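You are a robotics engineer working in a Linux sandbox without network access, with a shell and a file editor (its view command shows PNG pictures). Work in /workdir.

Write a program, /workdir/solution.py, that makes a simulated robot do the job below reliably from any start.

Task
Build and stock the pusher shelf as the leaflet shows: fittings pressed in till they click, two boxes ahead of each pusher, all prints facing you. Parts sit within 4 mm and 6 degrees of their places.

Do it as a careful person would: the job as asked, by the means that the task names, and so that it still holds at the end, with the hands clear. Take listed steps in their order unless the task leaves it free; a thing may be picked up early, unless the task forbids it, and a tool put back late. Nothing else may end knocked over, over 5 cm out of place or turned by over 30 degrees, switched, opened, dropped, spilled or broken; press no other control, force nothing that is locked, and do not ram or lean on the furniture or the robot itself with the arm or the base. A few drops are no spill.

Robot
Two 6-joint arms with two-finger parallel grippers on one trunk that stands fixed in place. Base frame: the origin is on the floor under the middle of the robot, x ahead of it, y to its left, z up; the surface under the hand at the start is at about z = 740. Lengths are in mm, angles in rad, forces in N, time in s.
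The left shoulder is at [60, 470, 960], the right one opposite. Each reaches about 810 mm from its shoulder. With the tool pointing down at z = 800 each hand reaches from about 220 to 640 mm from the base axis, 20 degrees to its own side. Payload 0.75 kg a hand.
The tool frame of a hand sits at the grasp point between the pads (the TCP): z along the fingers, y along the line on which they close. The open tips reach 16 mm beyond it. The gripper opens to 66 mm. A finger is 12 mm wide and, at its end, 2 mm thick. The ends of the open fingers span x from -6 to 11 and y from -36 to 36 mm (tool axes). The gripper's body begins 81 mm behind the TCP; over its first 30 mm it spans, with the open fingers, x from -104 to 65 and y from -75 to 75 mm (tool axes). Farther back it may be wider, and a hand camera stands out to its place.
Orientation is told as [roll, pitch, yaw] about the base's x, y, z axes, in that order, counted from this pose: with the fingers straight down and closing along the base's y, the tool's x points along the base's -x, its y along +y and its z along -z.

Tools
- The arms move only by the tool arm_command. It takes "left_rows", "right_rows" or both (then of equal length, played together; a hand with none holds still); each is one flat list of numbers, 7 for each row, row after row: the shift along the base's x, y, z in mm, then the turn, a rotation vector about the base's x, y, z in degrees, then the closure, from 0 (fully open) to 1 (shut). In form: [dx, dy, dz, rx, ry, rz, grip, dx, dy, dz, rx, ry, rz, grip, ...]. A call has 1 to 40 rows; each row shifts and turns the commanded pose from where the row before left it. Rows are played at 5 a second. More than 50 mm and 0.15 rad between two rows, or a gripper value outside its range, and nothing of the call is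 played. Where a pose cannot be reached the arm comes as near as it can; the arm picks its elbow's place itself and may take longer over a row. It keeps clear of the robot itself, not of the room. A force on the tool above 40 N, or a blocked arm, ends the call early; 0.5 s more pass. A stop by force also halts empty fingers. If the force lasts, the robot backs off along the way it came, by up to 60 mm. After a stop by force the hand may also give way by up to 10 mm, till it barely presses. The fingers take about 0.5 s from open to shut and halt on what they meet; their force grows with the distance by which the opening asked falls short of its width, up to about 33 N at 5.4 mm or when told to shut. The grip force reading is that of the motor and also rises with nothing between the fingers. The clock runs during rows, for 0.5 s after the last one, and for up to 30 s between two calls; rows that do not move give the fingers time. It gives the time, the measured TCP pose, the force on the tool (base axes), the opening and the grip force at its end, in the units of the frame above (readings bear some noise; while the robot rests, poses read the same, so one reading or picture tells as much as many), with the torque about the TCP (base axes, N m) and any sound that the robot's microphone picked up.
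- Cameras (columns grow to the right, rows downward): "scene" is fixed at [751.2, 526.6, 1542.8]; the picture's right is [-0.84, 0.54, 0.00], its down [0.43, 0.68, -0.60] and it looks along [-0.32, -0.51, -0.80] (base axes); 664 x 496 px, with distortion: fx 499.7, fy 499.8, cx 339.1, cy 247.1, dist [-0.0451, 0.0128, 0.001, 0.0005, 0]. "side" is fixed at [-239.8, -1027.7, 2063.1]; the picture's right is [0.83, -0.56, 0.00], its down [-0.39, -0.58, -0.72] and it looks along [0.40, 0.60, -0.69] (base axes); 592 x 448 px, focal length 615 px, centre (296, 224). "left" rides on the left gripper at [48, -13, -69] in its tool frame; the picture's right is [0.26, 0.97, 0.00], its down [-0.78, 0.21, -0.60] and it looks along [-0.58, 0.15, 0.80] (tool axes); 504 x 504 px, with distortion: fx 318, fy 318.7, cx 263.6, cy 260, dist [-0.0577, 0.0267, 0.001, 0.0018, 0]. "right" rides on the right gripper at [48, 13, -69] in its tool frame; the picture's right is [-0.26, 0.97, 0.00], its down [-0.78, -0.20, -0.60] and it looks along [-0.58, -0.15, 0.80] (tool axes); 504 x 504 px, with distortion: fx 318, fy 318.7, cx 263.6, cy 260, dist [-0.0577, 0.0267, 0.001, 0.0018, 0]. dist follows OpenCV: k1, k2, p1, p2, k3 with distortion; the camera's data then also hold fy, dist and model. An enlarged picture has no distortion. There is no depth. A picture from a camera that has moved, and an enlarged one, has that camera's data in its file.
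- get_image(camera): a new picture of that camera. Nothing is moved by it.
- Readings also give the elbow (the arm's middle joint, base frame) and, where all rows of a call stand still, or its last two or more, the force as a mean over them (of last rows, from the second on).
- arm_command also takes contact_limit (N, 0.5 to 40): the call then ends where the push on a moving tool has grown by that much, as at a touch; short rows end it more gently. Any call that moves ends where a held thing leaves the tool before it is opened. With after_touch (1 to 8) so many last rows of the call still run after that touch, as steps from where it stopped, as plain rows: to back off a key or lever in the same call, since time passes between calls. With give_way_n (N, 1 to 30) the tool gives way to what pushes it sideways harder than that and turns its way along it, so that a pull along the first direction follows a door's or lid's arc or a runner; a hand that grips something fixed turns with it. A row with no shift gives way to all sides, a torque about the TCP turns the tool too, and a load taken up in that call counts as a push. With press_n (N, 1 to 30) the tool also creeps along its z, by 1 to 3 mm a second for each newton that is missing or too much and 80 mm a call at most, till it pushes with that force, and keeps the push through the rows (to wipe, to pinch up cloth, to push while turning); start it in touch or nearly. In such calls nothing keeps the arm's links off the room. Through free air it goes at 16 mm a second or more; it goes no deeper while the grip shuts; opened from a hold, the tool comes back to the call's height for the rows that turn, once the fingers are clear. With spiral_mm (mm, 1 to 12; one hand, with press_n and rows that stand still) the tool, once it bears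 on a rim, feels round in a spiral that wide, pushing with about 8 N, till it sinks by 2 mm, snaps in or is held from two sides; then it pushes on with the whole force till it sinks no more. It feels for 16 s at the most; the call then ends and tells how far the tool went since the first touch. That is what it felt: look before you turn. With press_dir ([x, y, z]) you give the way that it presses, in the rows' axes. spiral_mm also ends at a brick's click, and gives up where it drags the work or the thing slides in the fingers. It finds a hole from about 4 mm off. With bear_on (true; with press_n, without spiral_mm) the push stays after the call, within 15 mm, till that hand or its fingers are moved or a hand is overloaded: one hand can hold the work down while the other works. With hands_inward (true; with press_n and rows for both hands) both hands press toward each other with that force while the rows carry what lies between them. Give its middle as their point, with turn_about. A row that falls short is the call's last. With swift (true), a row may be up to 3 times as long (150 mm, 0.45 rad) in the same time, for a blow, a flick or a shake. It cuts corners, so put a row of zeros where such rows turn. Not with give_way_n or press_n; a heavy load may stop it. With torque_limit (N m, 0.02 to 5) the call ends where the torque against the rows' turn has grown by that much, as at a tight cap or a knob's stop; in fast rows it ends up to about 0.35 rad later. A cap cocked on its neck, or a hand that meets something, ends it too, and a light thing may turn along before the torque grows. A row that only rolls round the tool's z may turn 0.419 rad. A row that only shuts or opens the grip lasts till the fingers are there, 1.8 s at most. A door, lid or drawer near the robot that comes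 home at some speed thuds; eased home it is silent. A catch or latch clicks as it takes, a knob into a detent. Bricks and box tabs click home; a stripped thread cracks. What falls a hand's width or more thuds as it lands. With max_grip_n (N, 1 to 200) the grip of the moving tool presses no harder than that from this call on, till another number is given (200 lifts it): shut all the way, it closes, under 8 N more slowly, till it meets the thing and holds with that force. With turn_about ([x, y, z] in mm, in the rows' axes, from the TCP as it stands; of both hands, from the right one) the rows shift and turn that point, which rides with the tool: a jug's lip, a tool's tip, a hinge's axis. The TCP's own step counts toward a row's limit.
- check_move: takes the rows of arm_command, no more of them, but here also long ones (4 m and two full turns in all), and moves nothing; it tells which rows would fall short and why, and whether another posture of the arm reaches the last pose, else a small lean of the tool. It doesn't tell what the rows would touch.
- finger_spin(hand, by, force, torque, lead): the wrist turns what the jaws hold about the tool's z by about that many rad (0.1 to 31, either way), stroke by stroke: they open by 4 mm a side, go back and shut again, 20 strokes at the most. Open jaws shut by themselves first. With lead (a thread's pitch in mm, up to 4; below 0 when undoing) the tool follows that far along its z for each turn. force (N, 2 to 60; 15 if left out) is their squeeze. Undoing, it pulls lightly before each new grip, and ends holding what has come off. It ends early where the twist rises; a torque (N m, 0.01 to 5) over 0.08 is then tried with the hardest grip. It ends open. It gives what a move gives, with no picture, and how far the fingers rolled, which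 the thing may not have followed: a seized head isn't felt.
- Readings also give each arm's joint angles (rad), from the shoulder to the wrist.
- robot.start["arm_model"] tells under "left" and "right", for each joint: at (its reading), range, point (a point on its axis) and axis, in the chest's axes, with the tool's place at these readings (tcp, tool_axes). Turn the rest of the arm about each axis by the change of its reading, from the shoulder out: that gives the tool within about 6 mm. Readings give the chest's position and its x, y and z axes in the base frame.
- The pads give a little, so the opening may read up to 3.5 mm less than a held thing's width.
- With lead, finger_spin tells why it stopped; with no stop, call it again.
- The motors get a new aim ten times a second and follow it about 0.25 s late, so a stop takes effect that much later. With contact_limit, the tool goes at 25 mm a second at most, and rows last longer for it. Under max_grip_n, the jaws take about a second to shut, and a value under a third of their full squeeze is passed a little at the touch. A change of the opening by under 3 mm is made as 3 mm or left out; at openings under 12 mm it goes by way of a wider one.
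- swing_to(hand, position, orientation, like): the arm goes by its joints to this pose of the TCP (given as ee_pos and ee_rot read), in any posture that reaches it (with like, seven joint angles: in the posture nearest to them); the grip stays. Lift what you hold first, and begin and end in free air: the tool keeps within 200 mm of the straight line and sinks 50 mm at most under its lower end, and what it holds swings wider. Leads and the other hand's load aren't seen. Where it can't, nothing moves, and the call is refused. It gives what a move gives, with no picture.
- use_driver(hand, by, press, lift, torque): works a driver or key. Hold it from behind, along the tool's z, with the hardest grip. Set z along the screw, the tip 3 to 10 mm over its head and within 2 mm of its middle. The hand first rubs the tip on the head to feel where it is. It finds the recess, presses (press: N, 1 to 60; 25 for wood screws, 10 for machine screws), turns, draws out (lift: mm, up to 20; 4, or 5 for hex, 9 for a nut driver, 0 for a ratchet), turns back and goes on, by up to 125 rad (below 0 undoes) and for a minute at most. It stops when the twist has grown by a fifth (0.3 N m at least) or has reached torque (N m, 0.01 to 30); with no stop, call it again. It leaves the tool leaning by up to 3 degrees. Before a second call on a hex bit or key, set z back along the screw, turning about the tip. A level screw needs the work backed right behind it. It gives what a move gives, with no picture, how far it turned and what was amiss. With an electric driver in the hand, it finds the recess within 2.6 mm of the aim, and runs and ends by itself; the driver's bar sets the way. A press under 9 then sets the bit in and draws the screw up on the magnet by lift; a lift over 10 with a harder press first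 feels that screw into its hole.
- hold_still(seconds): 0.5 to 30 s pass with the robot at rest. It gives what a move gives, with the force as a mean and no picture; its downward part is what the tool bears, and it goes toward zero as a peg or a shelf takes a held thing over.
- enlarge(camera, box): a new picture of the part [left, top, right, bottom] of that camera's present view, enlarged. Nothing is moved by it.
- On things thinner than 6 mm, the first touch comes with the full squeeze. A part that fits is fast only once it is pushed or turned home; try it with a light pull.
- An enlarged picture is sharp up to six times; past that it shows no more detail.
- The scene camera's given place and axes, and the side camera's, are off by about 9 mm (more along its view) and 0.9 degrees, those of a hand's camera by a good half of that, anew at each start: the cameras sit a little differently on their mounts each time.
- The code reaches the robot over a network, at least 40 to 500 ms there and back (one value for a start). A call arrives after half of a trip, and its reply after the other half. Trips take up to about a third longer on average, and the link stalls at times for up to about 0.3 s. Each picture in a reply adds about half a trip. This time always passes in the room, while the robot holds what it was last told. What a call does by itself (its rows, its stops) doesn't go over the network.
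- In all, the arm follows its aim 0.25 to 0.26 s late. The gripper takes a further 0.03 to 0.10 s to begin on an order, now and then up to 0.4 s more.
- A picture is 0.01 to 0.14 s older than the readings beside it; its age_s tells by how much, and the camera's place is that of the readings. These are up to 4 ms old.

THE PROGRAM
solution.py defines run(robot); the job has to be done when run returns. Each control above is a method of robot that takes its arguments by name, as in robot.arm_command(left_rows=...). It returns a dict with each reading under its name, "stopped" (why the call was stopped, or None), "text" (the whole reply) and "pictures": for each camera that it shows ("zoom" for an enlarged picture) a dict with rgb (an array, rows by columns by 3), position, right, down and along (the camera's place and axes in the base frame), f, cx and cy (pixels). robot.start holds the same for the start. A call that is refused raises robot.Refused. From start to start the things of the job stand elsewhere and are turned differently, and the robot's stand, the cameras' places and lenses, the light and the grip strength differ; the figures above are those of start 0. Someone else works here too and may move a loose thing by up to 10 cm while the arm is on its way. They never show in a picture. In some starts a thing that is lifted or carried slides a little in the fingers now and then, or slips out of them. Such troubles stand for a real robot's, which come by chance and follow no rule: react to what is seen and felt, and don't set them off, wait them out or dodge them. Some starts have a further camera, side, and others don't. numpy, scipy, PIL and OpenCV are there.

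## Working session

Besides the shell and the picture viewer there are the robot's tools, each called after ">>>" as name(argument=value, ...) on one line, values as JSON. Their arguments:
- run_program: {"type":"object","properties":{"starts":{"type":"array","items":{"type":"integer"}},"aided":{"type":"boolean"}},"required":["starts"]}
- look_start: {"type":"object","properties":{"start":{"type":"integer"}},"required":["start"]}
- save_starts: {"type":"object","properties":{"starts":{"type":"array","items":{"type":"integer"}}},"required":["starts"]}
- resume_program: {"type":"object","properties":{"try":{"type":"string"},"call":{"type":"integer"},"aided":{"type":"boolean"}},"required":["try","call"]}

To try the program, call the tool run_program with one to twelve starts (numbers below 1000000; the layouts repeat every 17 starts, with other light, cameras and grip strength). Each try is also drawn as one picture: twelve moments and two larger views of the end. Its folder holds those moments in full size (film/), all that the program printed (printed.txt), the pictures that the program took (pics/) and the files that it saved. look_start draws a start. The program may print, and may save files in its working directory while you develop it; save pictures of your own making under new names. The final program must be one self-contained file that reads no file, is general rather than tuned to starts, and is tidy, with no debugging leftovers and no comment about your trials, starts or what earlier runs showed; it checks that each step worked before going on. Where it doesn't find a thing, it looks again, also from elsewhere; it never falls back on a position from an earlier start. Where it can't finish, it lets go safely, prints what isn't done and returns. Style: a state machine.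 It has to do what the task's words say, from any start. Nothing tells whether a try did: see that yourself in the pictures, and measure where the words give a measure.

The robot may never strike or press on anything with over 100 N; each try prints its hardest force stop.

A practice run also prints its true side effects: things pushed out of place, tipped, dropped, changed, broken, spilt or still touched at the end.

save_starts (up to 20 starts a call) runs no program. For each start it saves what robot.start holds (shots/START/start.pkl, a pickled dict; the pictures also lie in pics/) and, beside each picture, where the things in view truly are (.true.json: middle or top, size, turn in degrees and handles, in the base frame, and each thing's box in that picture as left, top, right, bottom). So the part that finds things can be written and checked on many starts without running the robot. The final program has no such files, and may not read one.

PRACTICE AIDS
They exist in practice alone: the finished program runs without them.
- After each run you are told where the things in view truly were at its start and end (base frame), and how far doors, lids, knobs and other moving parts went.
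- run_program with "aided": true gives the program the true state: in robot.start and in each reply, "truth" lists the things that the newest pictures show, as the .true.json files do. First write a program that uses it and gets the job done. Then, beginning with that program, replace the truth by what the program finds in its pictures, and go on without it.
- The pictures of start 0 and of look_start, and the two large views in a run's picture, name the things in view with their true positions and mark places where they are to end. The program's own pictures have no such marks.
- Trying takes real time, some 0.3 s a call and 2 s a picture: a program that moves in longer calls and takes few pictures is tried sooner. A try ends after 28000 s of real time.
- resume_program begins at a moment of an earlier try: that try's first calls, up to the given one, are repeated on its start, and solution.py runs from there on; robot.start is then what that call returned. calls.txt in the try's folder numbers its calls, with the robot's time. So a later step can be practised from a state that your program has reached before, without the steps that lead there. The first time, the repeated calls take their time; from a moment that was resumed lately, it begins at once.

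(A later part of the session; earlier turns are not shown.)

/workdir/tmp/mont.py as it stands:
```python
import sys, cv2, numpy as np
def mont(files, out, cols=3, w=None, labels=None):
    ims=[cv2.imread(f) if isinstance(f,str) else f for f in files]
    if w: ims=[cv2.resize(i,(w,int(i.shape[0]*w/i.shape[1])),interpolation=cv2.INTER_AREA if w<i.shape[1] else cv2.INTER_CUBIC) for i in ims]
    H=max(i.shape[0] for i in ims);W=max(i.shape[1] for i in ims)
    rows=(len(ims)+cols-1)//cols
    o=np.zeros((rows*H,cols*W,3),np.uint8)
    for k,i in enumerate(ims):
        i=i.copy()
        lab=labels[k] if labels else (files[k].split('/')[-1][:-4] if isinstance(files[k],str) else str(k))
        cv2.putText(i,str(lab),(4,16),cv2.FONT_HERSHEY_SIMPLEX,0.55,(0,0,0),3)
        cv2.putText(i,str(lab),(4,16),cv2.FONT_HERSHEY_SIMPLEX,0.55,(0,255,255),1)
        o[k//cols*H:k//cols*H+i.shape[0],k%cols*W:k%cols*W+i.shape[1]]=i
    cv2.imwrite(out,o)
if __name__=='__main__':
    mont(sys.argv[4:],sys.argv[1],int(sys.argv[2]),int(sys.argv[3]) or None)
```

View /workdir/tmp/a.png

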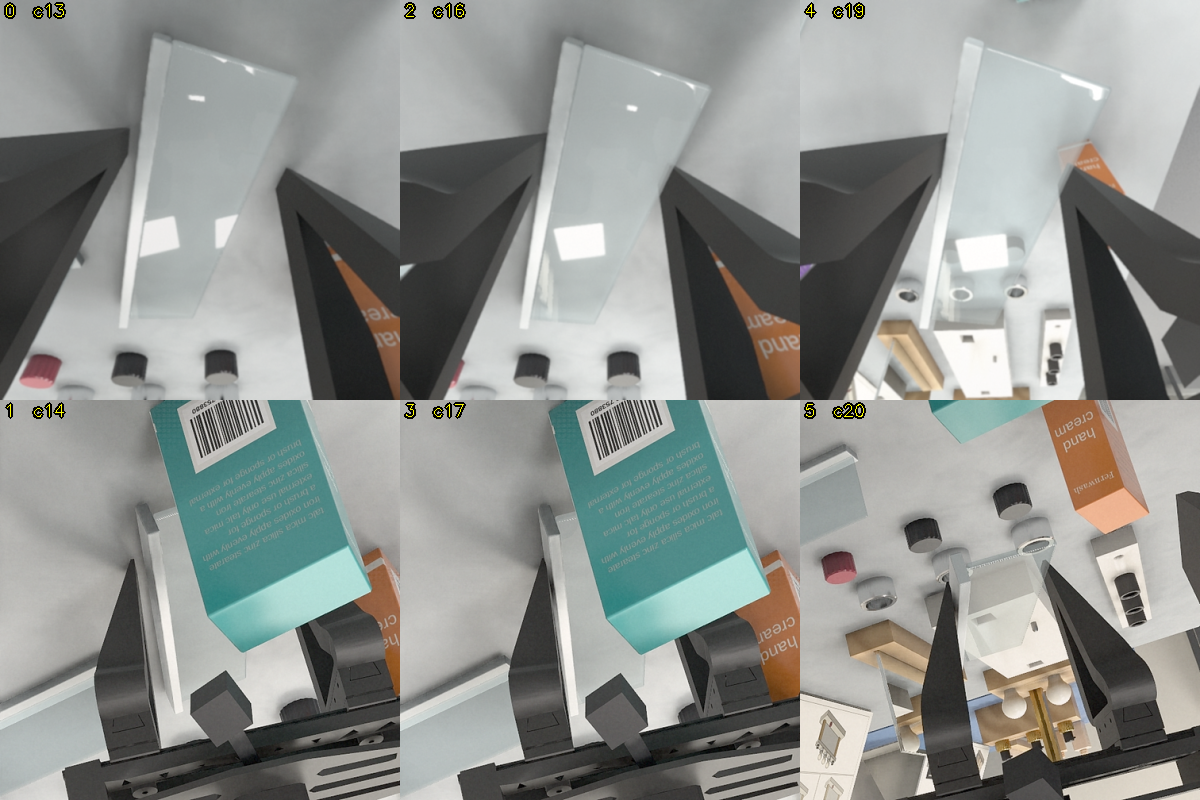

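```bash
cd /workdir; ls; ls tmp lib runs
```

```text
lib
mk.sh
pics
runs
shots
solution.py
start0
tmp
lib:
base0.py
cal.py
exp.py
kin.py

runs:
002_start0
003_start0
004_start0
005_start0
005_start10
005_start13
005_start2
006_start13
007_start13
008_start13
009_start13
010_start0
011_start0
012_start0
013_start13
014_start13
015_start0
016_start0
017_start0
018_start0
019_start0
020_start0
021_start0
022_start2
023_start0

tmp:
a.png
b.png
c.png
cal1.pkl
cal1.py
cal2.py
cal3.py
cal4.py
d.png
e.py
fing.py
fing2.py
k.py
lay.py
m1.py
mont.py
plot.py
rect.py
show.py
st.py
top.py
v0.py
```

```bash
cd /workdir; cat lib/kin.py; cat lib/exp.py; cat mk.sh; cat tmp/e.py
```

```text
import numpy as np, cv2, json, pickle
from scipy.spatial.transform import Rotation as Rot
np.set_printoptions(suppress=True,precision=2,linewidth=170)
R0=np.diag([-1.,1,-1])
SIDE={'left':1.,'right':-1.}
SH={'left':np.array([60.,470,960]),'right':np.array([60.,-470,960])}
LIM=np.array([[-3.054,3.054],[-1.815,1.222],[0.035,3.107],[-3.054,3.054],[-1.833,2.199],[-3.054,3.054]])
def rpy(r,p,y): return Rot.from_euler('xyz',[r,p,y],degrees=True).as_matrix()@R0
def Rz(a): c,s=np.cos(a),np.sin(a); return np.array([[c,-s,0],[s,c,0],[0,0,1]])
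def Ry(a): c,s=np.cos(a),np.sin(a); return np.array([[c,0,s],[0,1,0],[-s,0,c]])
def Rx(a): c,s=np.cos(a),np.sin(a); return np.array([[1,0,0],[0,c,-s],[0,s,c]])
def fk(h,q):
    s=-SIDE[h]
    A=Rz(s*q[0])@Ry(q[1]); e=SH[h]+A@[59.55,0,300]
    B=A@Ry(q[2]); w=e+B@[0,0,300.]
    R=B@Rz(s*q[3])@Ry(q[4])@Rz(s*q[5])
    return w+R@[0,0,199.7],R
def ik(h,p,R):
    s=-SIDE[h]
    w=p-R[:,2]*199.7-SH[h]
    a=np.arctan2(w[1],w[0]); r=np.hypot(w[0],w[1]); d=np.linalg.norm(w)
    L1=np.hypot(59.55,300);L2=300.;off=np.arctan2(59.55,300)
    c=(d*d-L1*L1-L2*L2)/(2*L1*L2)
    if c>1: return None
    b=np.arccos(c)
    q1=np.arctan2(r,w[2])-np.arctan2(L2*np.sin(b),L1+L2*c)-off
    q2=b+off
    M=(Rz(a)@Ry(q1+q2)).T@R
    q4=np.arccos(np.clip(M[2,2],-1,1))
    return np.array([s*a,q1,q2,s*np.arctan2(M[1,2],M[0,2]),q4,s*np.arctan2(M[2,1],-M[2,0])])
def look(h,target,dist,az,el,spin=0):
    """tool pose whose camera looks at target from azimuth az (direction of view), el below the horizon"""
    az,el=np.radians([az,el])
    al=np.array([np.cos(el)*np.cos(az),np.cos(el)*np.sin(az),-np.sin(el)])
    R=Rz(az)@Ry(np.radians(36-90)+el)@R0@Rz(np.radians(spin))
    return np.array(target,float)-al*dist-R@[48,-13*SIDE[h],-69],R
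class B:
    def __init__(s,robot):
        s.r=robot; s.last=robot.start; s.cmd={}; s.grip={'left':0.,'right':0.}; s.log=[]
        for h in s.grip: s.cmd[h]=s.pose(h)
    def pose(s,h):
        return np.array(s.last[h+'_ee_pos'],float), Rot.from_euler('xyz',s.last[h+'_ee_rot']).as_matrix()@R0
    def q(s,h): return np.delete(np.array(s.last[h+'_joint angles']),2)
    def move(s,h,p,R,g=None,step=40,hold=0,**kw):
        p0,Rc=s.cmd[h]; p=np.array(p,float)
        if ik(h,p,R) is None: print('UNREACHABLE',h,p); return
        if g is not None: s.grip[h]=g
        rv=Rot.from_matrix(R@Rc.T).as_rotvec()
        n=min(40-hold,max(1,int(np.ceil(max(np.linalg.norm(p-p0)/step,np.linalg.norm(rv)/0.13)))))
        row=list((p-p0)/n)+list(np.degrees(rv)/n)+[s.grip[h]]
        s.last=s.r.arm_command(**{h+'_rows':[float(x) for x in row*n+([0]*6+[s.grip[h]])*hold]},**kw)
        s.cmd[h]=(p,R)
        q,Q=s.pose(h)
        print(h,'to',p.round(1),'err',(q-p).round(1),np.degrees(Rot.from_matrix(Q@R.T).as_rotvec()).round(1),'F',s.last[h+'_contact_force'],'w',s.last[h+'_width'],'stop',s.last['stopped'],[k for k in s.last if 'reach' in k or 'sound' in k])
        return s.last
    def shot(s,cam,box=None,tag=''):
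        r=s.r.get_image(camera=cam) if box is None else s.r.enlarge(camera=cam,box=box)
        p=r['pictures'][cam if box is None else 'zoom']
        s.log.append(dict(cam=cam,pic=p,tag=tag,truth=r.get('truth'),state={k:v for k,v in s.last.items() if k not in('pictures','truth','text')}))
        return p
    def save(s): pickle.dump(s.log,open('log.pkl','wb'))
    def cam(s,h):
        p,R=s.pose(h); k=SIDE[h]
        C=np.array([[0.26*k,0.97,0],[-0.78,0.205*k,-0.6],[-0.577,0.153*k,0.802]]).T
        return p+R@[48,-13*k,-69],R@C
    def zoom(s,h,pt,rad,tag=''):
        p,C=s.cam(h); v=C.T@(np.array(pt,float)-p); u=v[:2]/v[2]*318+[263.6,260]; r=max(42,rad/v[2]*318)
        u=np.clip(u,r,504-r)
        return s.shot(h,[int(u[0]-r),int(u[1]-r),int(u[0]+r),int(u[1]+r)],tag)
    def jmove(s,h,q1,g=None,hold=2,**kw):
        p0,Rc=s.cmd[h]; q0=ik(h,p0,Rc)
        if g is not None: s.grip[h]=g
        n=1
        while True:
            P=[(p0,Rc)]+[fk(h,q0+(q1-q0)*k/n) for k in range(1,n+1)]
            rows=[list(b[0]-a[0])+list(np.degrees(Rot.from_matrix(b[1]@a[1].T).as_rotvec()))+[s.grip[h]] for a,b in zip(P,P[1:])]
            A=np.array(rows)
            if np.linalg.norm(A[:,:3],axis=1).max()<48 and np.linalg.norm(A[:,3:6],axis=1).max()<8.3: break
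            n+=1
        rows+=[[0]*6+[s.grip[h]]]*hold
        for k in range(0,len(rows),40):
            s.last=s.r.arm_command(**{h+'_rows':[float(x) for r in rows[k:k+40] for x in r]},**kw)
            bad=[k for k in s.last if 'reach' in k]
            if bad or s.last['stopped']: print('BAD',s.last['stopped'],[s.last[k] for k in bad])
        s.cmd[h]=P[-1]
        s.log.append(dict(tag='move',h=h,cmd=q1,state={k:v for k,v in s.last.items() if k not in('pictures','truth','text')}))
def okq(q,m=0.12): return q is not None and (q>LIM[:,0]+m).all() and (q<LIM[:,1]-m).all() and q[4]>0.25 and q[2]>0.6
PLAY=np.array([4,12,7,3,2,5])*1e-3
def FK(h,q): p,R=fk(h,q); return tf(R,p)
def IK(h,T): return ik(h,T[:3,3],T[:3,:3])
class Arm:
    def __init__(s,b,h):
        s.b=b;s.h=h;s.off=np.zeros(6);s.M=nominal(h);s.lead=np.zeros(6);s.g=0.
    @property
    def q(s):
        l=s.b.last;return ik(s.h,np.array(l[s.h+'_ee_pos']),Rot.from_euler('xyz',l[s.h+'_ee_rot']).as_matrix()@R0)
    @property
    def T(s): return FK(s.h,s.q+s.off)
    @property
    def F(s): return np.array(s.b.last[s.h+'_contact_force'])
    @property
    def w(s): return s.b.last[s.h+'_width']
    def rows(s,Q,mm=45,deg=8):
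        rows=[]
        for q0,q1 in zip(Q,Q[1:]):
            n=1
            while True:
                P=[FK(s.h,q0+(q1-q0)*k/n) for k in range(n+1)]
                A=np.array([np.r_[b[:3,3]-a[:3,3],np.degrees(Rot.from_matrix(b[:3,:3]@a[:3,:3].T).as_rotvec()),s.g] for a,b in zip(P,P[1:])])
                if np.linalg.norm(A[:,:3],axis=1).max()<mm and np.linalg.norm(A[:,3:6],axis=1).max()<deg: break
                n+=1
            rows+=list(A)
        return rows
    def send(s,rows,hold=0,**kw):
        rows=list(rows)+[np.r_[np.zeros(6),s.g]]*hold
        for k in range(0,len(rows),40):
            r=s.b.last=s.b.r.arm_command(**{s.h+'_rows':[float(x) for r in rows[k:k+40] for x in r]},**kw)
            s.b.n+=1;s.b.log.append(dict(tag='call',h=s.h,n=s.b.n,rows=np.array(rows[k:k+40]),kw=kw,state={k:v for k,v in r.items() if k not in('pictures','truth')}))
            odd={k:v for k,v in r.items() if not k.startswith(('left_','right_','chest','truth','pict','text','time','right joints','left joints')) and v}
            if odd: print('  ',s.b.n,{k:str(v)[:90] for k,v in odd.items() if not k.startswith('stopped in')})
            if r['stopped']: break
        return r
    def step(s,dq,mm=45,hold=0,path=None,**kw):
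        q0=s.q
        want=np.sign(dq)*PLAY*0.8
        extra=np.where((abs(dq)>0.0008)&((want-s.lead)*np.sign(dq)>0),want-s.lead,0)
        Q=[q0,q0+dq+extra] if path is None else [q0]+[q+extra for q in path]
        r=s.send(s.rows(Q,mm),hold,**kw)
        got=s.q-q0
        s.lead=np.where(abs(got)>0.003,np.sign(got)*PLAY,np.clip(s.lead+dq+extra-got,-PLAY,PLAY))
        return r
    def err(s,T):
        E=s.T;return np.r_[T[:3,3]-E[:3,3],np.degrees(Rot.from_matrix(T[:3,:3]@E[:3,:3].T).as_rotvec())]
    def go(s,T,tol=3,mm=45,line=False,n=8,**kw):
        q=IK(s.h,T)-s.off;path=None
        if line:
            A=s.T;e=s.err(T);k=int(max(np.linalg.norm(e[:3])/min(mm*.9,15),np.linalg.norm(e[3:])/4))+1
            path=[IK(s.h,tf(Rot.from_rotvec(np.radians(e[3:])*i/k).as_matrix()@A[:3,:3],A[:3,3]+e[:3]*i/k))-s.off for i in range(1,k+1)]
        r=s.step(q-s.q,mm,path=path,**kw)
        for i in range(n):
            e=s.err(T)
            if r['stopped'] or (np.linalg.norm(e[:3])<tol and np.linalg.norm(e[3:])<tol*0.6): break
            r=s.step(q-s.q,min(mm,10),**kw)
        return r
    def grip(s,g,**kw):
        s.g=g;return s.send([],1,**kw)
class X:
    def __init__(s,robot):
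        s.r=robot;s.last=robot.start;s.log=[];s.n=0;s.A={h:Arm(s,h) for h in SIDE};s.truth=robot.start.get('truth')
    def shot(s,cam,box=None,tag=''):
        r=s.r.get_image(camera=cam) if box is None else s.r.enlarge(camera=cam,box=box);s.n+=1
        p=r['pictures'][cam if box is None else 'zoom'];s.truth=r.get('truth')
        s.log.append(dict(cam=cam,pic=p,tag=tag,n=s.n,truth=r.get('truth'),T={h:a.T for h,a in s.A.items()},state={k:v for k,v in s.last.items() if k not in('pictures','truth','text')}))
        return p
    def zoom(s,cam,pt,rad,tag=''):
        v=View(s.r.start['pictures'][cam]) if cam in s.r.start.get('pictures',{}) else View(s.shot(cam))
        T=s.A[cam].T@s.A[cam].M if cam in SIDE else v.T
        c=app(inv(T),np.array(pt,float));u=v.px(c);r=max(42,rad/c[2]*v.f[0]);u=np.clip(u,r,[v.w-r,v.h-r])
        return s.shot(cam,[int(u[0]-r),int(u[1]-r),int(u[0]+r),int(u[1]+r)],tag)
    def find(s,name,near=None):
        c=[t for t in s.truth if name in t['name']]
        if near is not None: c.sort(key=lambda t:np.linalg.norm(np.array(t['centre'])[:2]-near[:2]))
        return c[0] if c else None
    def say(s,name,near=None):
        t=s.find(name,near);print('   truth',name,t and (t['centre'],t['yaw'],t['tilt']))
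    def save(s): pickle.dump(s.log,open('log.pkl','wb'))
def pose_of(t): return flat(t['centre'][0],t['centre'][1],740,np.radians(t['yaw']))
def tool(P,xyz,yaw=0,pitch=0,roll=0):
    """tool pose in part frame P; fingertips' middle at xyz; yaw 0: closing along X, camera at the front; pitch>0 tips lean to the back"""
    R=Rz(np.radians(90+yaw))@Ry(-np.radians(pitch))@Rx(np.radians(roll))@R0
    return P@tf(R,np.array(xyz,float)-R@[3.4,0,16])
def up(T,dz,dx=0,dy=0): return tf(p=(dx,dy,dz))@T
def tip(A,P): return app(inv(P)@A.T,np.array([3.4,0,16.]))

def jac(h,q):
    s=-SIDE[h];A0=Rz(s*q[0]);A=A0@Ry(q[1]);e=A@[59.55,0,300];Bm=A@Ry(q[2]);w=e+Bm@[0,0,300.];C=Bm@Rz(s*q[3]);R=C@Ry(q[4])@Rz(s*q[5]);p=w+R[:,2]*199.7
    ax=[(np.array([0,0,s]),0),(A0[:,1],0),(A0[:,1],e),(s*Bm[:,2],w),(C[:,1],w),(s*R[:,2],w)]
    return np.array([np.r_[np.cross(a,p-o)/1000,a] for a,o in ax]).T
def aim(h,target,dist,az,el,uv=(252,130)):
    """tool pose that has target at pixel uv, seen from azimuth az / elevation el"""
    M=nominal(h);ray=M[:3,:3]@np.array([(uv[0]-263.6)/318,(uv[1]-260)/318,1]);ray/=np.linalg.norm(ray)
    az,el=np.radians([az,el]);al=np.array([np.cos(el)*np.cos(az),np.cos(el)*np.sin(az),-np.sin(el)])
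    R=Rz(az)@Ry(el-np.pi/2)@R0
    R=Rot.align_vectors([al],[R@ray])[0].as_matrix()@R
    return tf(R,np.array(target,float)-al*dist-R@M[:3,3])
def where(b,name,near,cam='scene'):
    b.shot(cam);t=b.find(name,np.array(near));return t
def rel(t,D): return (app(inv(D),np.array(t['centre'])).round(1).tolist(),round((t['yaw']-np.degrees(np.arctan2(D[1,0],D[0,0]))+180)%360-180),t['tilt'])
def nudge(A,d,**kw):
    """shift the tool by d, turning no joint round for a trifle"""
    q=A.q;T=FK(A.h,q);dq=IK(A.h,tf(p=d)@T)-q
    arm=np.linalg.norm(jac(A.h,q)[:3],axis=0)*1000
    want=np.sign(dq)*PLAY*0.85
    gap=np.where((want-A.lead)*np.sign(dq)>0,want-A.lead,0)
    gap[3:]=0;gap[abs(dq)*arm<0.5]=0
    gap[abs(gap)<0.002]=0
    C=FK(A.h,q+dq+gap);rv=np.degrees(Rot.from_matrix(C[:3,:3]@T[:3,:3].T).as_rotvec())
    sh=C[:3,3]-T[:3,3]
    if abs(gap[1]+gap[2])<0.004:
        sh=(C[:3,3]-C[:3,2]*199.7)-(T[:3,3]-T[:3,2]*199.7);rv*=0
    n=int(np.linalg.norm(d)/4)+1
    r=A.send([np.r_[sh/n,rv/n,A.g]]*n,**kw)
    got=A.q-q;dc=IK(A.h,tf(Rot.from_rotvec(np.radians(rv)).as_matrix()@T[:3,:3],T[:3,3]+sh))-q
    A.lead=np.where(abs(got)>0.003,np.sign(got)*PLAY,np.clip(A.lead+dc-got,-PLAY,PLAY))
    return r
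def creep(A,T,start=25,log=True):
    A.go(up(T,start),tol=4,n=2)
    A.step(IK(A.h,up(T,10))-A.off-A.q,10);es=[]
    for i in range(7):
        e=A.err(T);es.append(e[:3].round(1))
        if abs(e[2])<0.7 or e[2]>0: break
        nudge(A,np.r_[e[:2]*0.8,e[2]*(0.55 if e[2]<-2.5 else 1)])
    if log: print('creep',*es,e[3:].round(1))
def fine(A,T,pt,n=8,tol=0.7,log=True):
    """bring the point pt (tool frame) and the yaw to their goal by wrist and shoulder only"""
    es=[]
    for i in range(n):
        E=A.T;p=app(E,pt);e=np.r_[app(T,pt)-p,Rot.from_matrix(T[:3,:3]@E[:3,:3].T).as_rotvec()[2]*70];es.append(e.round(1))
        if abs(e).max()<tol or i==n-1: break
        J=jac(A.h,A.q+A.off);J=np.r_[J[:3]*1000+np.cross(J[3:].T,p-E[:3,3]).T,J[5:]*70]
        if e[2]<-2.5: e[2]*=0.65
        use=[1,3,4,5] if (e[2]<-0.3 or e[2]>2) else [3,4,5];rows=[0,1,2,3] if len(use)==4 else [0,1,3]
        if np.hypot(*e[:2])>3: use=[0,1,2,3,4,5];dq=IK(A.h,up(T,(app(E,pt)-app(T,pt))[2]+e[2]))-A.off-A.q
        else: dq=np.zeros(6);dq[use]=np.linalg.solve(J[rows][:,use],e[rows])
        A.step(dq,8)
    if log: print('fine',*es,A.err(T)[3:].round(1))
def land(A,T,pt=np.array([3.4,0,16]),**kw):
    A.go(up(T,25),tol=5,n=1);A.step(IK(A.h,up(T,9))-A.off-A.q,10);fine(A,T,pt,**kw)
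#!/bin/bash
# mk.sh body.py : experiment program
(cat lib/kin.py; grep -v -e "^sys.path" -e "^from mont" -e "^exec(open" tmp/v0.py; cat lib/exp.py; [ -f lib/cal.py ] && cat lib/cal.py; cat $1) > solution.py
def run(robot):
    b=X(robot);setcal(b,0);L,R=b.A['left'],b.A['right']
    R.go(aim('right',(411,274,745),420,80,35),n=0)
    P=flat(411,274,746.5,np.radians(162))@tf(Ry(np.radians(98)))@tf(p=(0,0,-22))
    F=flat(411,274,741.5,np.radians(162))
    T=tool(F,(0,35,2),yaw=180,pitch=0);print(IK('left',T))
    L.g=0.1;L.go(up(T,100),n=0);land(L,T)
    L.step(IK('left',up(L.T,-5))-L.off-L.q,3);print(tip(L,F),L.F)
    b.shot('left');b.zoom('right',(411,274,745),90)
    L.grip(1);print(L.w,b.last['left_finger_force']);b.shot('left');b.zoom('right',(411,274,745),90)
    G=inv(L.T)@P
    L.go(up(T,120),n=0,line=True);print(L.w);b.shot('left');b.zoom('right',L.T[:3,3],90);b.say('divider',L.T[:3,3])
    np.save('G.npy',G);print(G)
    b.save()
```

```bash
cd /workdir; cat tmp/v0.py; cat lib/cal.py; cat tmp/show.py
```

```text
import sys,pickle
sys.path.insert(0,'/workdir/tmp')
from mont import mont
exec(open('/workdir/lib/kin.py').read())
from scipy.ndimage import gaussian_filter1d
def tf(R=np.eye(3),p=(0,0,0)):
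    T=np.eye(4);T[:3,:3]=R;T[:3,3]=p;return T
def inv(T): return tf(T[:3,:3].T,-T[:3,:3].T@T[:3,3])
def twist(x): return tf(cv2.Rodrigues(np.array(x[3:6],float))[0],x[:3])
def untwist(T): return np.r_[T[:3,3],Rot.from_matrix(T[:3,:3]).as_rotvec()]
def app(T,X): return X@T[:3,:3].T+T[:3,3]
def flat(x,y,z,a): return tf(Rz(a),(x,y,z))
class View:
    def __init__(s,pic):
        s.rgb=pic['rgb']; s.f=np.array([pic['f'],pic.get('fy',pic['f'])]); s.c=np.array([pic['cx'],pic['cy']]); s.dist=pic.get('dist')
        U,_,V=np.linalg.svd(np.array([pic['right'],pic['down'],pic['along']]).T)
        s.T=tf(U@V,pic['position']); s.img=s.rgb.astype(np.float32); s.h,s.w=s.rgb.shape[:2]
        s.free=np.ones((s.h,s.w),np.uint8)
    def px(s,X):
        u=X[...,:2]/np.maximum(X[...,2:],1.)
        if s.dist is not None:
            k1,k2,p1,p2=s.dist[:4]; r=np.minimum((u*u).sum(-1,keepdims=True),2.); x,y=u[...,:1],u[...,1:]
            u=u*(1+k1*r+k2*r*r)+np.concatenate([2*p1*x*y+p2*(r+2*x*x),p1*(r+2*y*y)+2*p2*x*y],-1)
        return u*s.f+s.c
    def seen(s,X):
        u=np.round(s.px(X)).astype(int)
        ok=(X[...,2]>20)&(u[...,0]>2)&(u[...,1]>2)&(u[...,0]<s.w-3)&(u[...,1]<s.h-3)
        return ok&(s.free[u[...,1].clip(0,s.h-1),u[...,0].clip(0,s.w-1)]>0)
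def cands(v,A,B,pol,reach,K=4,g0=0.012):
    d=B-A; n=np.stack([d[:,1],-d[:,0]],1)/np.linalg.norm(d,axis=1)[:,None]
    R=int(reach)+4; t=np.arange(-R,R+1); al=np.linspace(0.05,0.95,9)
    P=(A[:,None,None]+al[None,:,None,None]*d[:,None,None]+t[None,None,:,None]*n[:,None,None]).astype(np.float32).reshape(-1,len(t),2)
    S=cv2.remap(v.img,P,None,cv2.INTER_LINEAR,borderMode=cv2.BORDER_REPLICATE).reshape(len(A),9,len(t),3).mean(1)
    ok=cv2.remap(v.free,P,None,cv2.INTER_NEAREST).reshape(len(A),9,len(t)).min(1)
    G=gaussian_filter1d(S,1.,axis=1,order=1)
    g=np.where(pol[:,None]==0,np.sqrt((G*G).mean(2)),np.maximum(G.mean(2)*pol[:,None],0))
    a,b,c=g[:,3:-5],g[:,4:-4],g[:,5:-3]
    pk=np.where((b>a)&(b>=c)&(ok[:,4:-4]>0),b/(S.mean(2)[:,4:-4]+20),0)
    i=np.argsort(-pk,1)[:,:K]; r=np.arange(len(A))[:,None]
    off=t[4:-4][i]+(0.5*(a-c)/np.minimum(a-2*b+c,-1e-9))[r,i].clip(-.5,.5)
    return n,off,pk[r,i]
def nominal(h):
    k=SIDE[h]; al=np.array([-0.577,0.1526*k,0.8024]); r=np.array([0.1526*k,0.577,0]); r/=np.linalg.norm(r); al/=np.linalg.norm(al)
    return tf(np.array([r,np.cross(al,r),al]).T,[47.9,-12.7*k,-69])
def gfit(terms,x0,mu,sd,reaches,g0=0.015,verbose=False):
    """terms: (view, fn(x)->(A,B) cam-frame ends, pol)"""
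    x=np.array(x0,float)
    for reach in reaches:
        data=[]
        for v,fn,pol in terms:
            A,B=fn(x); ok=v.seen(A)&v.seen(B); a,b=v.px(A),v.px(B); ok&=np.linalg.norm(a-b,axis=1)>2
            if ok.sum()==0: continue
            n,off,g=cands(v,a[ok],b[ok],pol[ok],reach)
            mid=lambda y,fn=fn,v=v,ok=ok:(lambda AB:(v.px(AB[0][ok])+v.px(AB[1][ok]))/2)(fn(y))
            m0=mid(x); J=np.stack([((mid(x+e*sd*1e-3)-m0)*n).sum(1)/1e-3 for e in np.eye(len(x))],1)
            data.append((J,off,g*g/(g*g+g0*g0)))
        J,off,s=[np.concatenate(z) for z in zip(*data)]
        d=np.zeros(len(x))
        for sg in np.geomspace(reach/2,max(0.6,reach/6),6):
            r=off-(J@d)[:,None]; w=s*np.exp(-r*r/2/sg/sg); w/=w.sum(1,keepdims=True)+0.1
            W=w.sum(1)/sg**2; H=J.T@(J*W[:,None])+np.eye(len(x))
            d+=np.linalg.solve(H,J.T@(w*r).sum(1)/sg**2-((x-mu)/sd+d))
        x+=d*sd
    r=off-(J@d)[:,None]
    gfit.H=H/np.outer(sd,sd)
    return x,(s*np.exp(-r*r/2)).max(1),np.sqrt(np.diag(np.linalg.inv(H)))*sd
def split(segs,n):
    A=[];B=[]
    for (a,b),k in zip(segs,n):
        t=np.linspace(0,1,k+1)[:,None]; P=np.array(a)*(1-t)+np.array(b)*t; A.append(P[:-1]);B.append(P[1:])
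    return np.concatenate(A),np.concatenate(B)
FG=[8.2,-1.4,0,-0.1,2,14.1,14.2,-14.6,3.35,17,17]
def fedges(w):
    xa,xb,ya,yb,yc,xd,yd,xe,ye,za,zb=FG
    S=[];n=[];pol=[]
    for sy in(1,-1):
        P=lambda x,y,z:np.array([x,sy*(y+w/2),z])
        A,B,C,D,E=P(xa,ya,za),P(xb,yb,zb),P(xa,yc,za),P(xd,yd,-12),P(xe,ye,-20)
        S+=[(C*.95+D*.05,D),(E,B*.95+E*.05),(B*.85+A*.15,A*.85+B*.15)];n+=[5,5,3];pol+=[sy]*13
    return *split(S,n),np.array(pol,float)
def mount_of(h,x): return tf(p=x[:3])@nominal(h)@twist(np.r_[0,0,0,x[3:]])
def fit_mount(h,VW):
    T=[]
    for v,w in VW:
        A,B,pol=fedges(w)
        T.append((v,lambda x,A=A,B=B:(app(inv(mount_of(h,x)),A),app(inv(mount_of(h,x)),B)),pol))
    x,s,_=gfit(T,np.zeros(6),np.zeros(6),np.array([4,4,4,.006,.006,.006]),[50,30,20,10,6,3,3],g0=0.05)
    return x,s.mean()
HULLS=[np.array([[8,0,16],[8,2,16],[-2,0,16],[-2,2,16],[18,3.5,-32],[18,22,-32],[-19,4,-32],[-19,22,-32]],float),
       np.array([[18,3.5,-30],[18,22,-30],[-19,4,-32],[-19,22,-32],[25,4,-38],[25,24,-38],[27,4.5,-48],[27,25,-48],[-22,5,-50],[-22,25,-50]],float)]
def mask_fingers(v,M,w,grow=7):
    m=np.zeros_like(v.free)
    for sy in(1,-1):
        for H in HULLS:
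            X=app(inv(M),(H+[0,w/2,0])*[1,sy,1]);X[:,2]=np.maximum(X[:,2],8)
            u=X[:,:2]/X[:,2:]*v.f+v.c
            cv2.fillConvexPoly(m,cv2.convexHull(u.astype(np.int32)),1)
    v.free=1-cv2.dilate(m,np.ones((grow,grow),np.uint8))
def cuboid(lo,hi):
    lo,hi=np.array(lo,float),np.array(hi,float);E=[]
    for k in range(3):
        i,j=(k+1)%3,(k+2)%3
        for si in(-1,1):
            for sj in(-1,1):
                a=lo.copy();a[i]=hi[i] if si>0 else lo[i];a[j]=hi[j] if sj>0 else lo[j];b=a.copy();b[k]=hi[k]
                E.append((a,b,np.eye(3)[i]*si,np.eye(3)[j]*sj))
    return E
def silhouette(E,eye,step,tone):
    S=[];n=[];pol=[]
    for a,b,n1,n2 in E:
        f1,f2=n1@(eye-a)>0,n2@(eye-a)>0
        if f1!=f2:
            k=max(1,int(np.linalg.norm(b-a)/step));S.append((a,b));n.append(k)
            pol+=[-tone*np.sign(np.cross(b-a,a-eye)@(n1+n2))]*k
    return *split(S,n),np.array(pol)
def draw(v,A,B,s=None,im=None,k=1):
    if im is None: im=cv2.resize((255*(v.rgb[:,:,::-1]/255.)**0.7).astype(np.uint8),None,fx=k,fy=k,interpolation=cv2.INTER_CUBIC)
    ok=v.seen(A)&v.seen(B)
    for i,(a,b) in enumerate(zip(v.px(A[ok]),v.px(B[ok]))):
        a,b=(a+.5)*k-.5,(b+.5)*k-.5
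        cv2.line(im,tuple(((a*.8+b*.2)*16).astype(int)),tuple(((b*.8+a*.2)*16).astype(int)),(0,255,0) if s is None or s[i]>0.4 else (0,0,255),1,cv2.LINE_AA,4)
    return im
CAL={(0, 'left'): ([0.00561, 0.00243, -0.00341, -0.01004, -0.00984, -0.0005], [[0.25803, -0.76789, -0.58631, 46.22251], [0.96613, 0.20313, 0.15914, -11.57506], [-0.00311, -0.60752, 0.7943, -70.33308], [0.0, 0.0, 0.0, 1.0]], [[0.25814, -0.77397, -0.57822, 44.19986], [0.9661, 0.20522, 0.15661, -10.5983], [-0.00255, -0.59905, 0.80071, -67.45148], [0.0, 0.0, 0.0, 1.0]], [1.4139, 1.1281, 1.5495, 0.0015]), (0, 'right'): ([-0.00769, -0.00489, 0.00625, 0.01583, -0.0061, -0.05273], [[-0.25565, -0.77394, -0.57936, 48.88568], [0.96675, -0.20063, -0.15859, 19.24744], [0.0065, -0.60064, 0.7995, -66.03373], [0.0, 0.0, 0.0, 1.0]], [[-0.25719, -0.77811, -0.57306, 47.5506], [0.96636, -0.20584, -0.15422, 18.18451], [0.00204, -0.59345, 0.80487, -64.03542], [0.0, 0.0, 0.0, 1.0]], [-0.4376, 0.6282, 2.2404, 0.0025]), (2, 'left'): ([-0.01515, -0.00898, 0.0104, 0.02562, 0.02045, -0.00925], [[0.26087, -0.77257, -0.57886, 45.92791], [0.96535, 0.21321, 0.15049, -7.82995], [0.00715, -0.59806, 0.80142, -66.78178], [0.0, 0.0, 0.0, 1.0]], [[0.26093, -0.77642, -0.57366, 44.20928], [0.96536, 0.21096, 0.15357, -8.31103], [0.00178, -0.59386, 0.80457, -65.62989], [0.0, 0.0, 0.0, 1.0]], [1.6454, -0.8973, 0.8272, 0.0118]), (2, 'right'): ([-0.01331, -0.00717, 0.00756, 0.02253, 0.01576, 0.03088], [[-0.2504, -0.77366, -0.58202, 42.32994], [0.96811, -0.19486, -0.15748, 12.22365], [0.00843, -0.60289, 0.79778, -68.10894], [0.0, 0.0, 0.0, 1.0]], [[-0.24984, -0.77711, -0.57766, 42.0091], [0.96827, -0.19702, -0.15374, 10.91471], [0.00566, -0.59774, 0.80167, -67.50505], [0.0, 0.0, 0.0, 1.0]], [0.9056, 0.6237, 0.9506, -0.0001]), (10, 'left'): ([0.01022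, -0.00353, 0.00621, -0.02541, -0.01723, -0.03406], [[0.25422, -0.76856, -0.58711, 51.90693], [0.96708, 0.20909, 0.14504, -18.50102], [0.01129, -0.60465, 0.79641, -72.08792], [0.0, 0.0, 0.0, 1.0]], [[0.25516, -0.77482, -0.57841, 50.7818], [0.96687, 0.20926, 0.14621, -18.34583], [0.00775, -0.59655, 0.80254, -71.50095], [0.0, 0.0, 0.0, 1.0]], [1.4988, -1.7177, 1.1473, -0.0005]), (10, 'right'): ([0.0258, -0.00226, 0.00442, -0.05649, -0.05343, -0.04175], [[-0.25337, -0.77224, -0.58261, 46.23004], [0.96737, -0.20284, -0.15184, 17.00985], [-0.00092, -0.60208, 0.79844, -77.1922], [0.0, 0.0, 0.0, 1.0]], [[-0.25427, -0.77517, -0.57832, 44.28138], [0.96713, -0.20474, -0.1508, 17.11415], [-0.00151, -0.59765, 0.80175, -76.7346], [0.0, 0.0, 0.0, 1.0]], [4.8287, 2.4762, 1.8305, 0.013]), (13, 'left'): ([-0.02323, 0.0049, -0.00522, 0.02694, 0.05619, -0.02873], [[0.25668, -0.77407, -0.57873, 47.02716], [0.96649, 0.20701, 0.15179, -20.25662], [0.0023, -0.5983, 0.80127, -75.54506], [0.0, 0.0, 0.0, 1.0]], [[0.258, -0.77589, -0.5757, 47.23208], [0.96613, 0.21006, 0.14987, -18.47833], [0.00465, -0.59487, 0.80381, -73.83024], [0.0, 0.0, 0.0, 1.0]], [-1.6673, -2.7111, 1.3726, 0.0099]), (13, 'right'): ([0.00194, -0.00829, 0.01012, -0.02388, 0.01333, -0.0173], [[-0.25914, -0.77081, -0.58198, 55.41134], [0.96584, -0.20801, -0.15455, 14.2126], [-0.00193, -0.60215, 0.79838, -66.22572], [0.0, 0.0, 0.0, 1.0]], [[-0.25932, -0.77601, -0.57495, 54.16983], [0.96579, -0.20958, -0.15272, 14.80666], [-0.00198, -0.59489, 0.80381, -66.76545], [0.0, 0.0, 0.0, 1.0]], [1.0909, -1.7486, 1.366, -0.0091])}
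def setcal(b,st):
    for h in SIDE:
        b.A[h].off=np.array(CAL[st,h][0]);b.A[h].M=np.array(CAL[st,h][1])
import pickle,sys,numpy as np,glob
sys.path.insert(0,'/workdir/tmp')
from mont import mont
run=sys.argv[1]
if run=='last': run=sorted(glob.glob('/workdir/runs/*'))[-1]
L=pickle.load(open(run+'/log.pkl','rb'))
P=[l for l in L if 'pic' in l]
idx=list(range(len(P))) if len(sys.argv)<3 or sys.argv[2]=='all' else eval('list(%s)'%sys.argv[2])
cols=int(sys.argv[3]) if len(sys.argv)>3 else 4
w=int(sys.argv[4]) if len(sys.argv)>4 else 380
mont([(255*(P[i]['pic']['rgb'][:,:,::-1]/255.)**0.7).astype(np.uint8) for i in idx],'/workdir/tmp/a.png',cols,w,['%d %s c%d'%(i,P[i]['tag'],P[i].get('n',0)) for i in idx])
print(run,len(P))
```

View /workdir/start0/pics/000_scene.png

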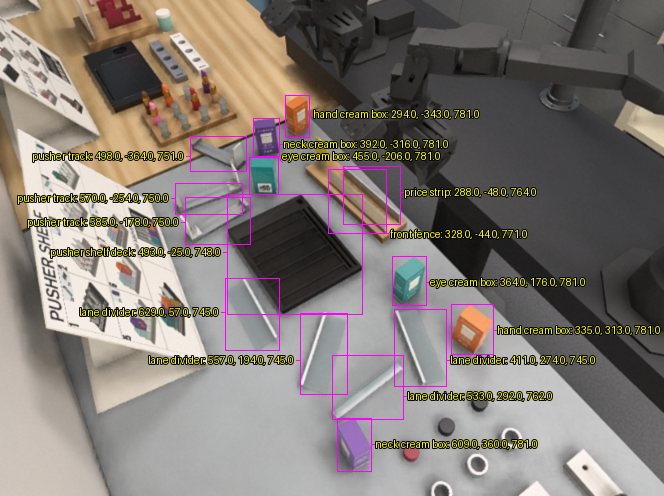

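```bash
cd /workdir; python3 tmp/show.py runs/004_start0 "range(16,37)" 5 380; tail -5 runs/023_start0/calls.txt; cat shots/0/pics/*scene.true.json | head -c 2500
```

```text
runs/004_start0 37
16 19.2 s get_image
17 19.6 s enlarge
18 22.3 s arm_command
19 22.6 s get_image
20 22.9 s enlarge
{"time_s": 0.0, "things": [{"name": "pusher shelf deck", "centre": [493.0, -25.0, 748.0], "size": [228.0, 177.0, 16.0], "yaw": -90.0, "tilt": 0, "foot_top_z": [740.0, 756.0], "box": [227, 194, 362, 314]}, {"name": "eye cream box", "centre": [364.0, 176.0, 781.0], "size": [48.0, 28.0, 82.0], "yaw": -174.0, "tilt": 0, "foot_top_z": [740.0, 822.0], "box": [392, 256, 426, 305]}, {"name": "eye cream box", "centre": [455.0, -206.0, 781.0], "size": [48.0, 28.0, 82.0], "yaw": -36.0, "tilt": 0, "foot_top_z": [740.0, 822.0], "box": [249, 157, 278, 194]}, {"name": "neck cream box", "centre": [609.0, 360.0, 781.0], "size": [48.0, 28.0, 82.0], "yaw": 85.0, "tilt": 0, "foot_top_z": [740.0, 822.0], "box": [337, 418, 371, 471]}, {"name": "neck cream box", "centre": [392.0, -316.0, 781.0], "size": [48.0, 28.0, 82.0], "yaw": 159.0, "tilt": 0, "foot_top_z": [740.0, 822.0], "box": [253, 118, 279, 156]}, {"name": "hand cream box", "centre": [335.0, 313.0, 781.0], "size": [48.0, 28.0, 82.0], "yaw": 103.0, "tilt": 0, "foot_top_z": [740.0, 822.0], "box": [451, 304, 493, 354]}, {"name": "hand cream box", "centre": [294.0, -343.0, 781.0], "size": [48.0, 28.0, 82.0], "yaw": -167.0, "tilt": 0, "foot_top_z": [740.0, 822.0], "box": [285, 95, 309, 137]}, {"name": "price strip", "centre": [288.0, -48.0, 764.0], "size": [180.0, 3.0, 36.0], "yaw": -84.0, "tilt": 0, "foot_top_z": [746.0, 782.0], "box": [343, 166, 400, 224]}, {"name": "lane divider", "centre": [557.0, 194.0, 745.0], "size": [14.0, 140.0, 44.0], "yaw":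 132.0, "tilt": 98, "foot_top_z": [735.0, 755.0], "box": [300, 313, 347, 394]}, {"name": "lane divider", "centre": [629.0, 57.0, 745.0], "size": [14.0, 140.0, 44.0], "yaw": -3.0, "tilt": 98, "foot_top_z": [735.0, 755.0], "box": [225, 278, 279, 350]}, {"name": "lane divider", "centre": [411.0, 274.0, 745.0], "size": [14.0, 140.0, 44.0], "yaw": 162.0, "tilt": 98, "foot_top_z": [735.0, 755.0], "box": [394, 309, 446, 386]}, {"name": "lane divider", "centre": [533.0, 292.0, 762.0], "size": [14.0, 140.0, 44.0], "yaw": -86.0, "tilt": 0, "foot_top_z": [740.0, 784.0], "box": [332, 355, 403, 419]}, {"name": "front fence", "centre": [328.0, -44.0, 771.0], "size": [180.0, 4.0, 55.0], "yaw": -84.0, "tilt": 0, "foot_top_z": [744.0, 799.0], "box": [328, 169, 386, 233]}, {"name": "pusher track", "centre": [585.0, -178.0, 750.0], "size": [30.0, 140.0, 21.0], "yaw": 97.0, "tilt": 0, "foot_top_z": [740.0, 761.0], "box": [185, 197, 250, 244]}, {"name": "pusher track", "centre": [570.0, -254.0, 750.
```

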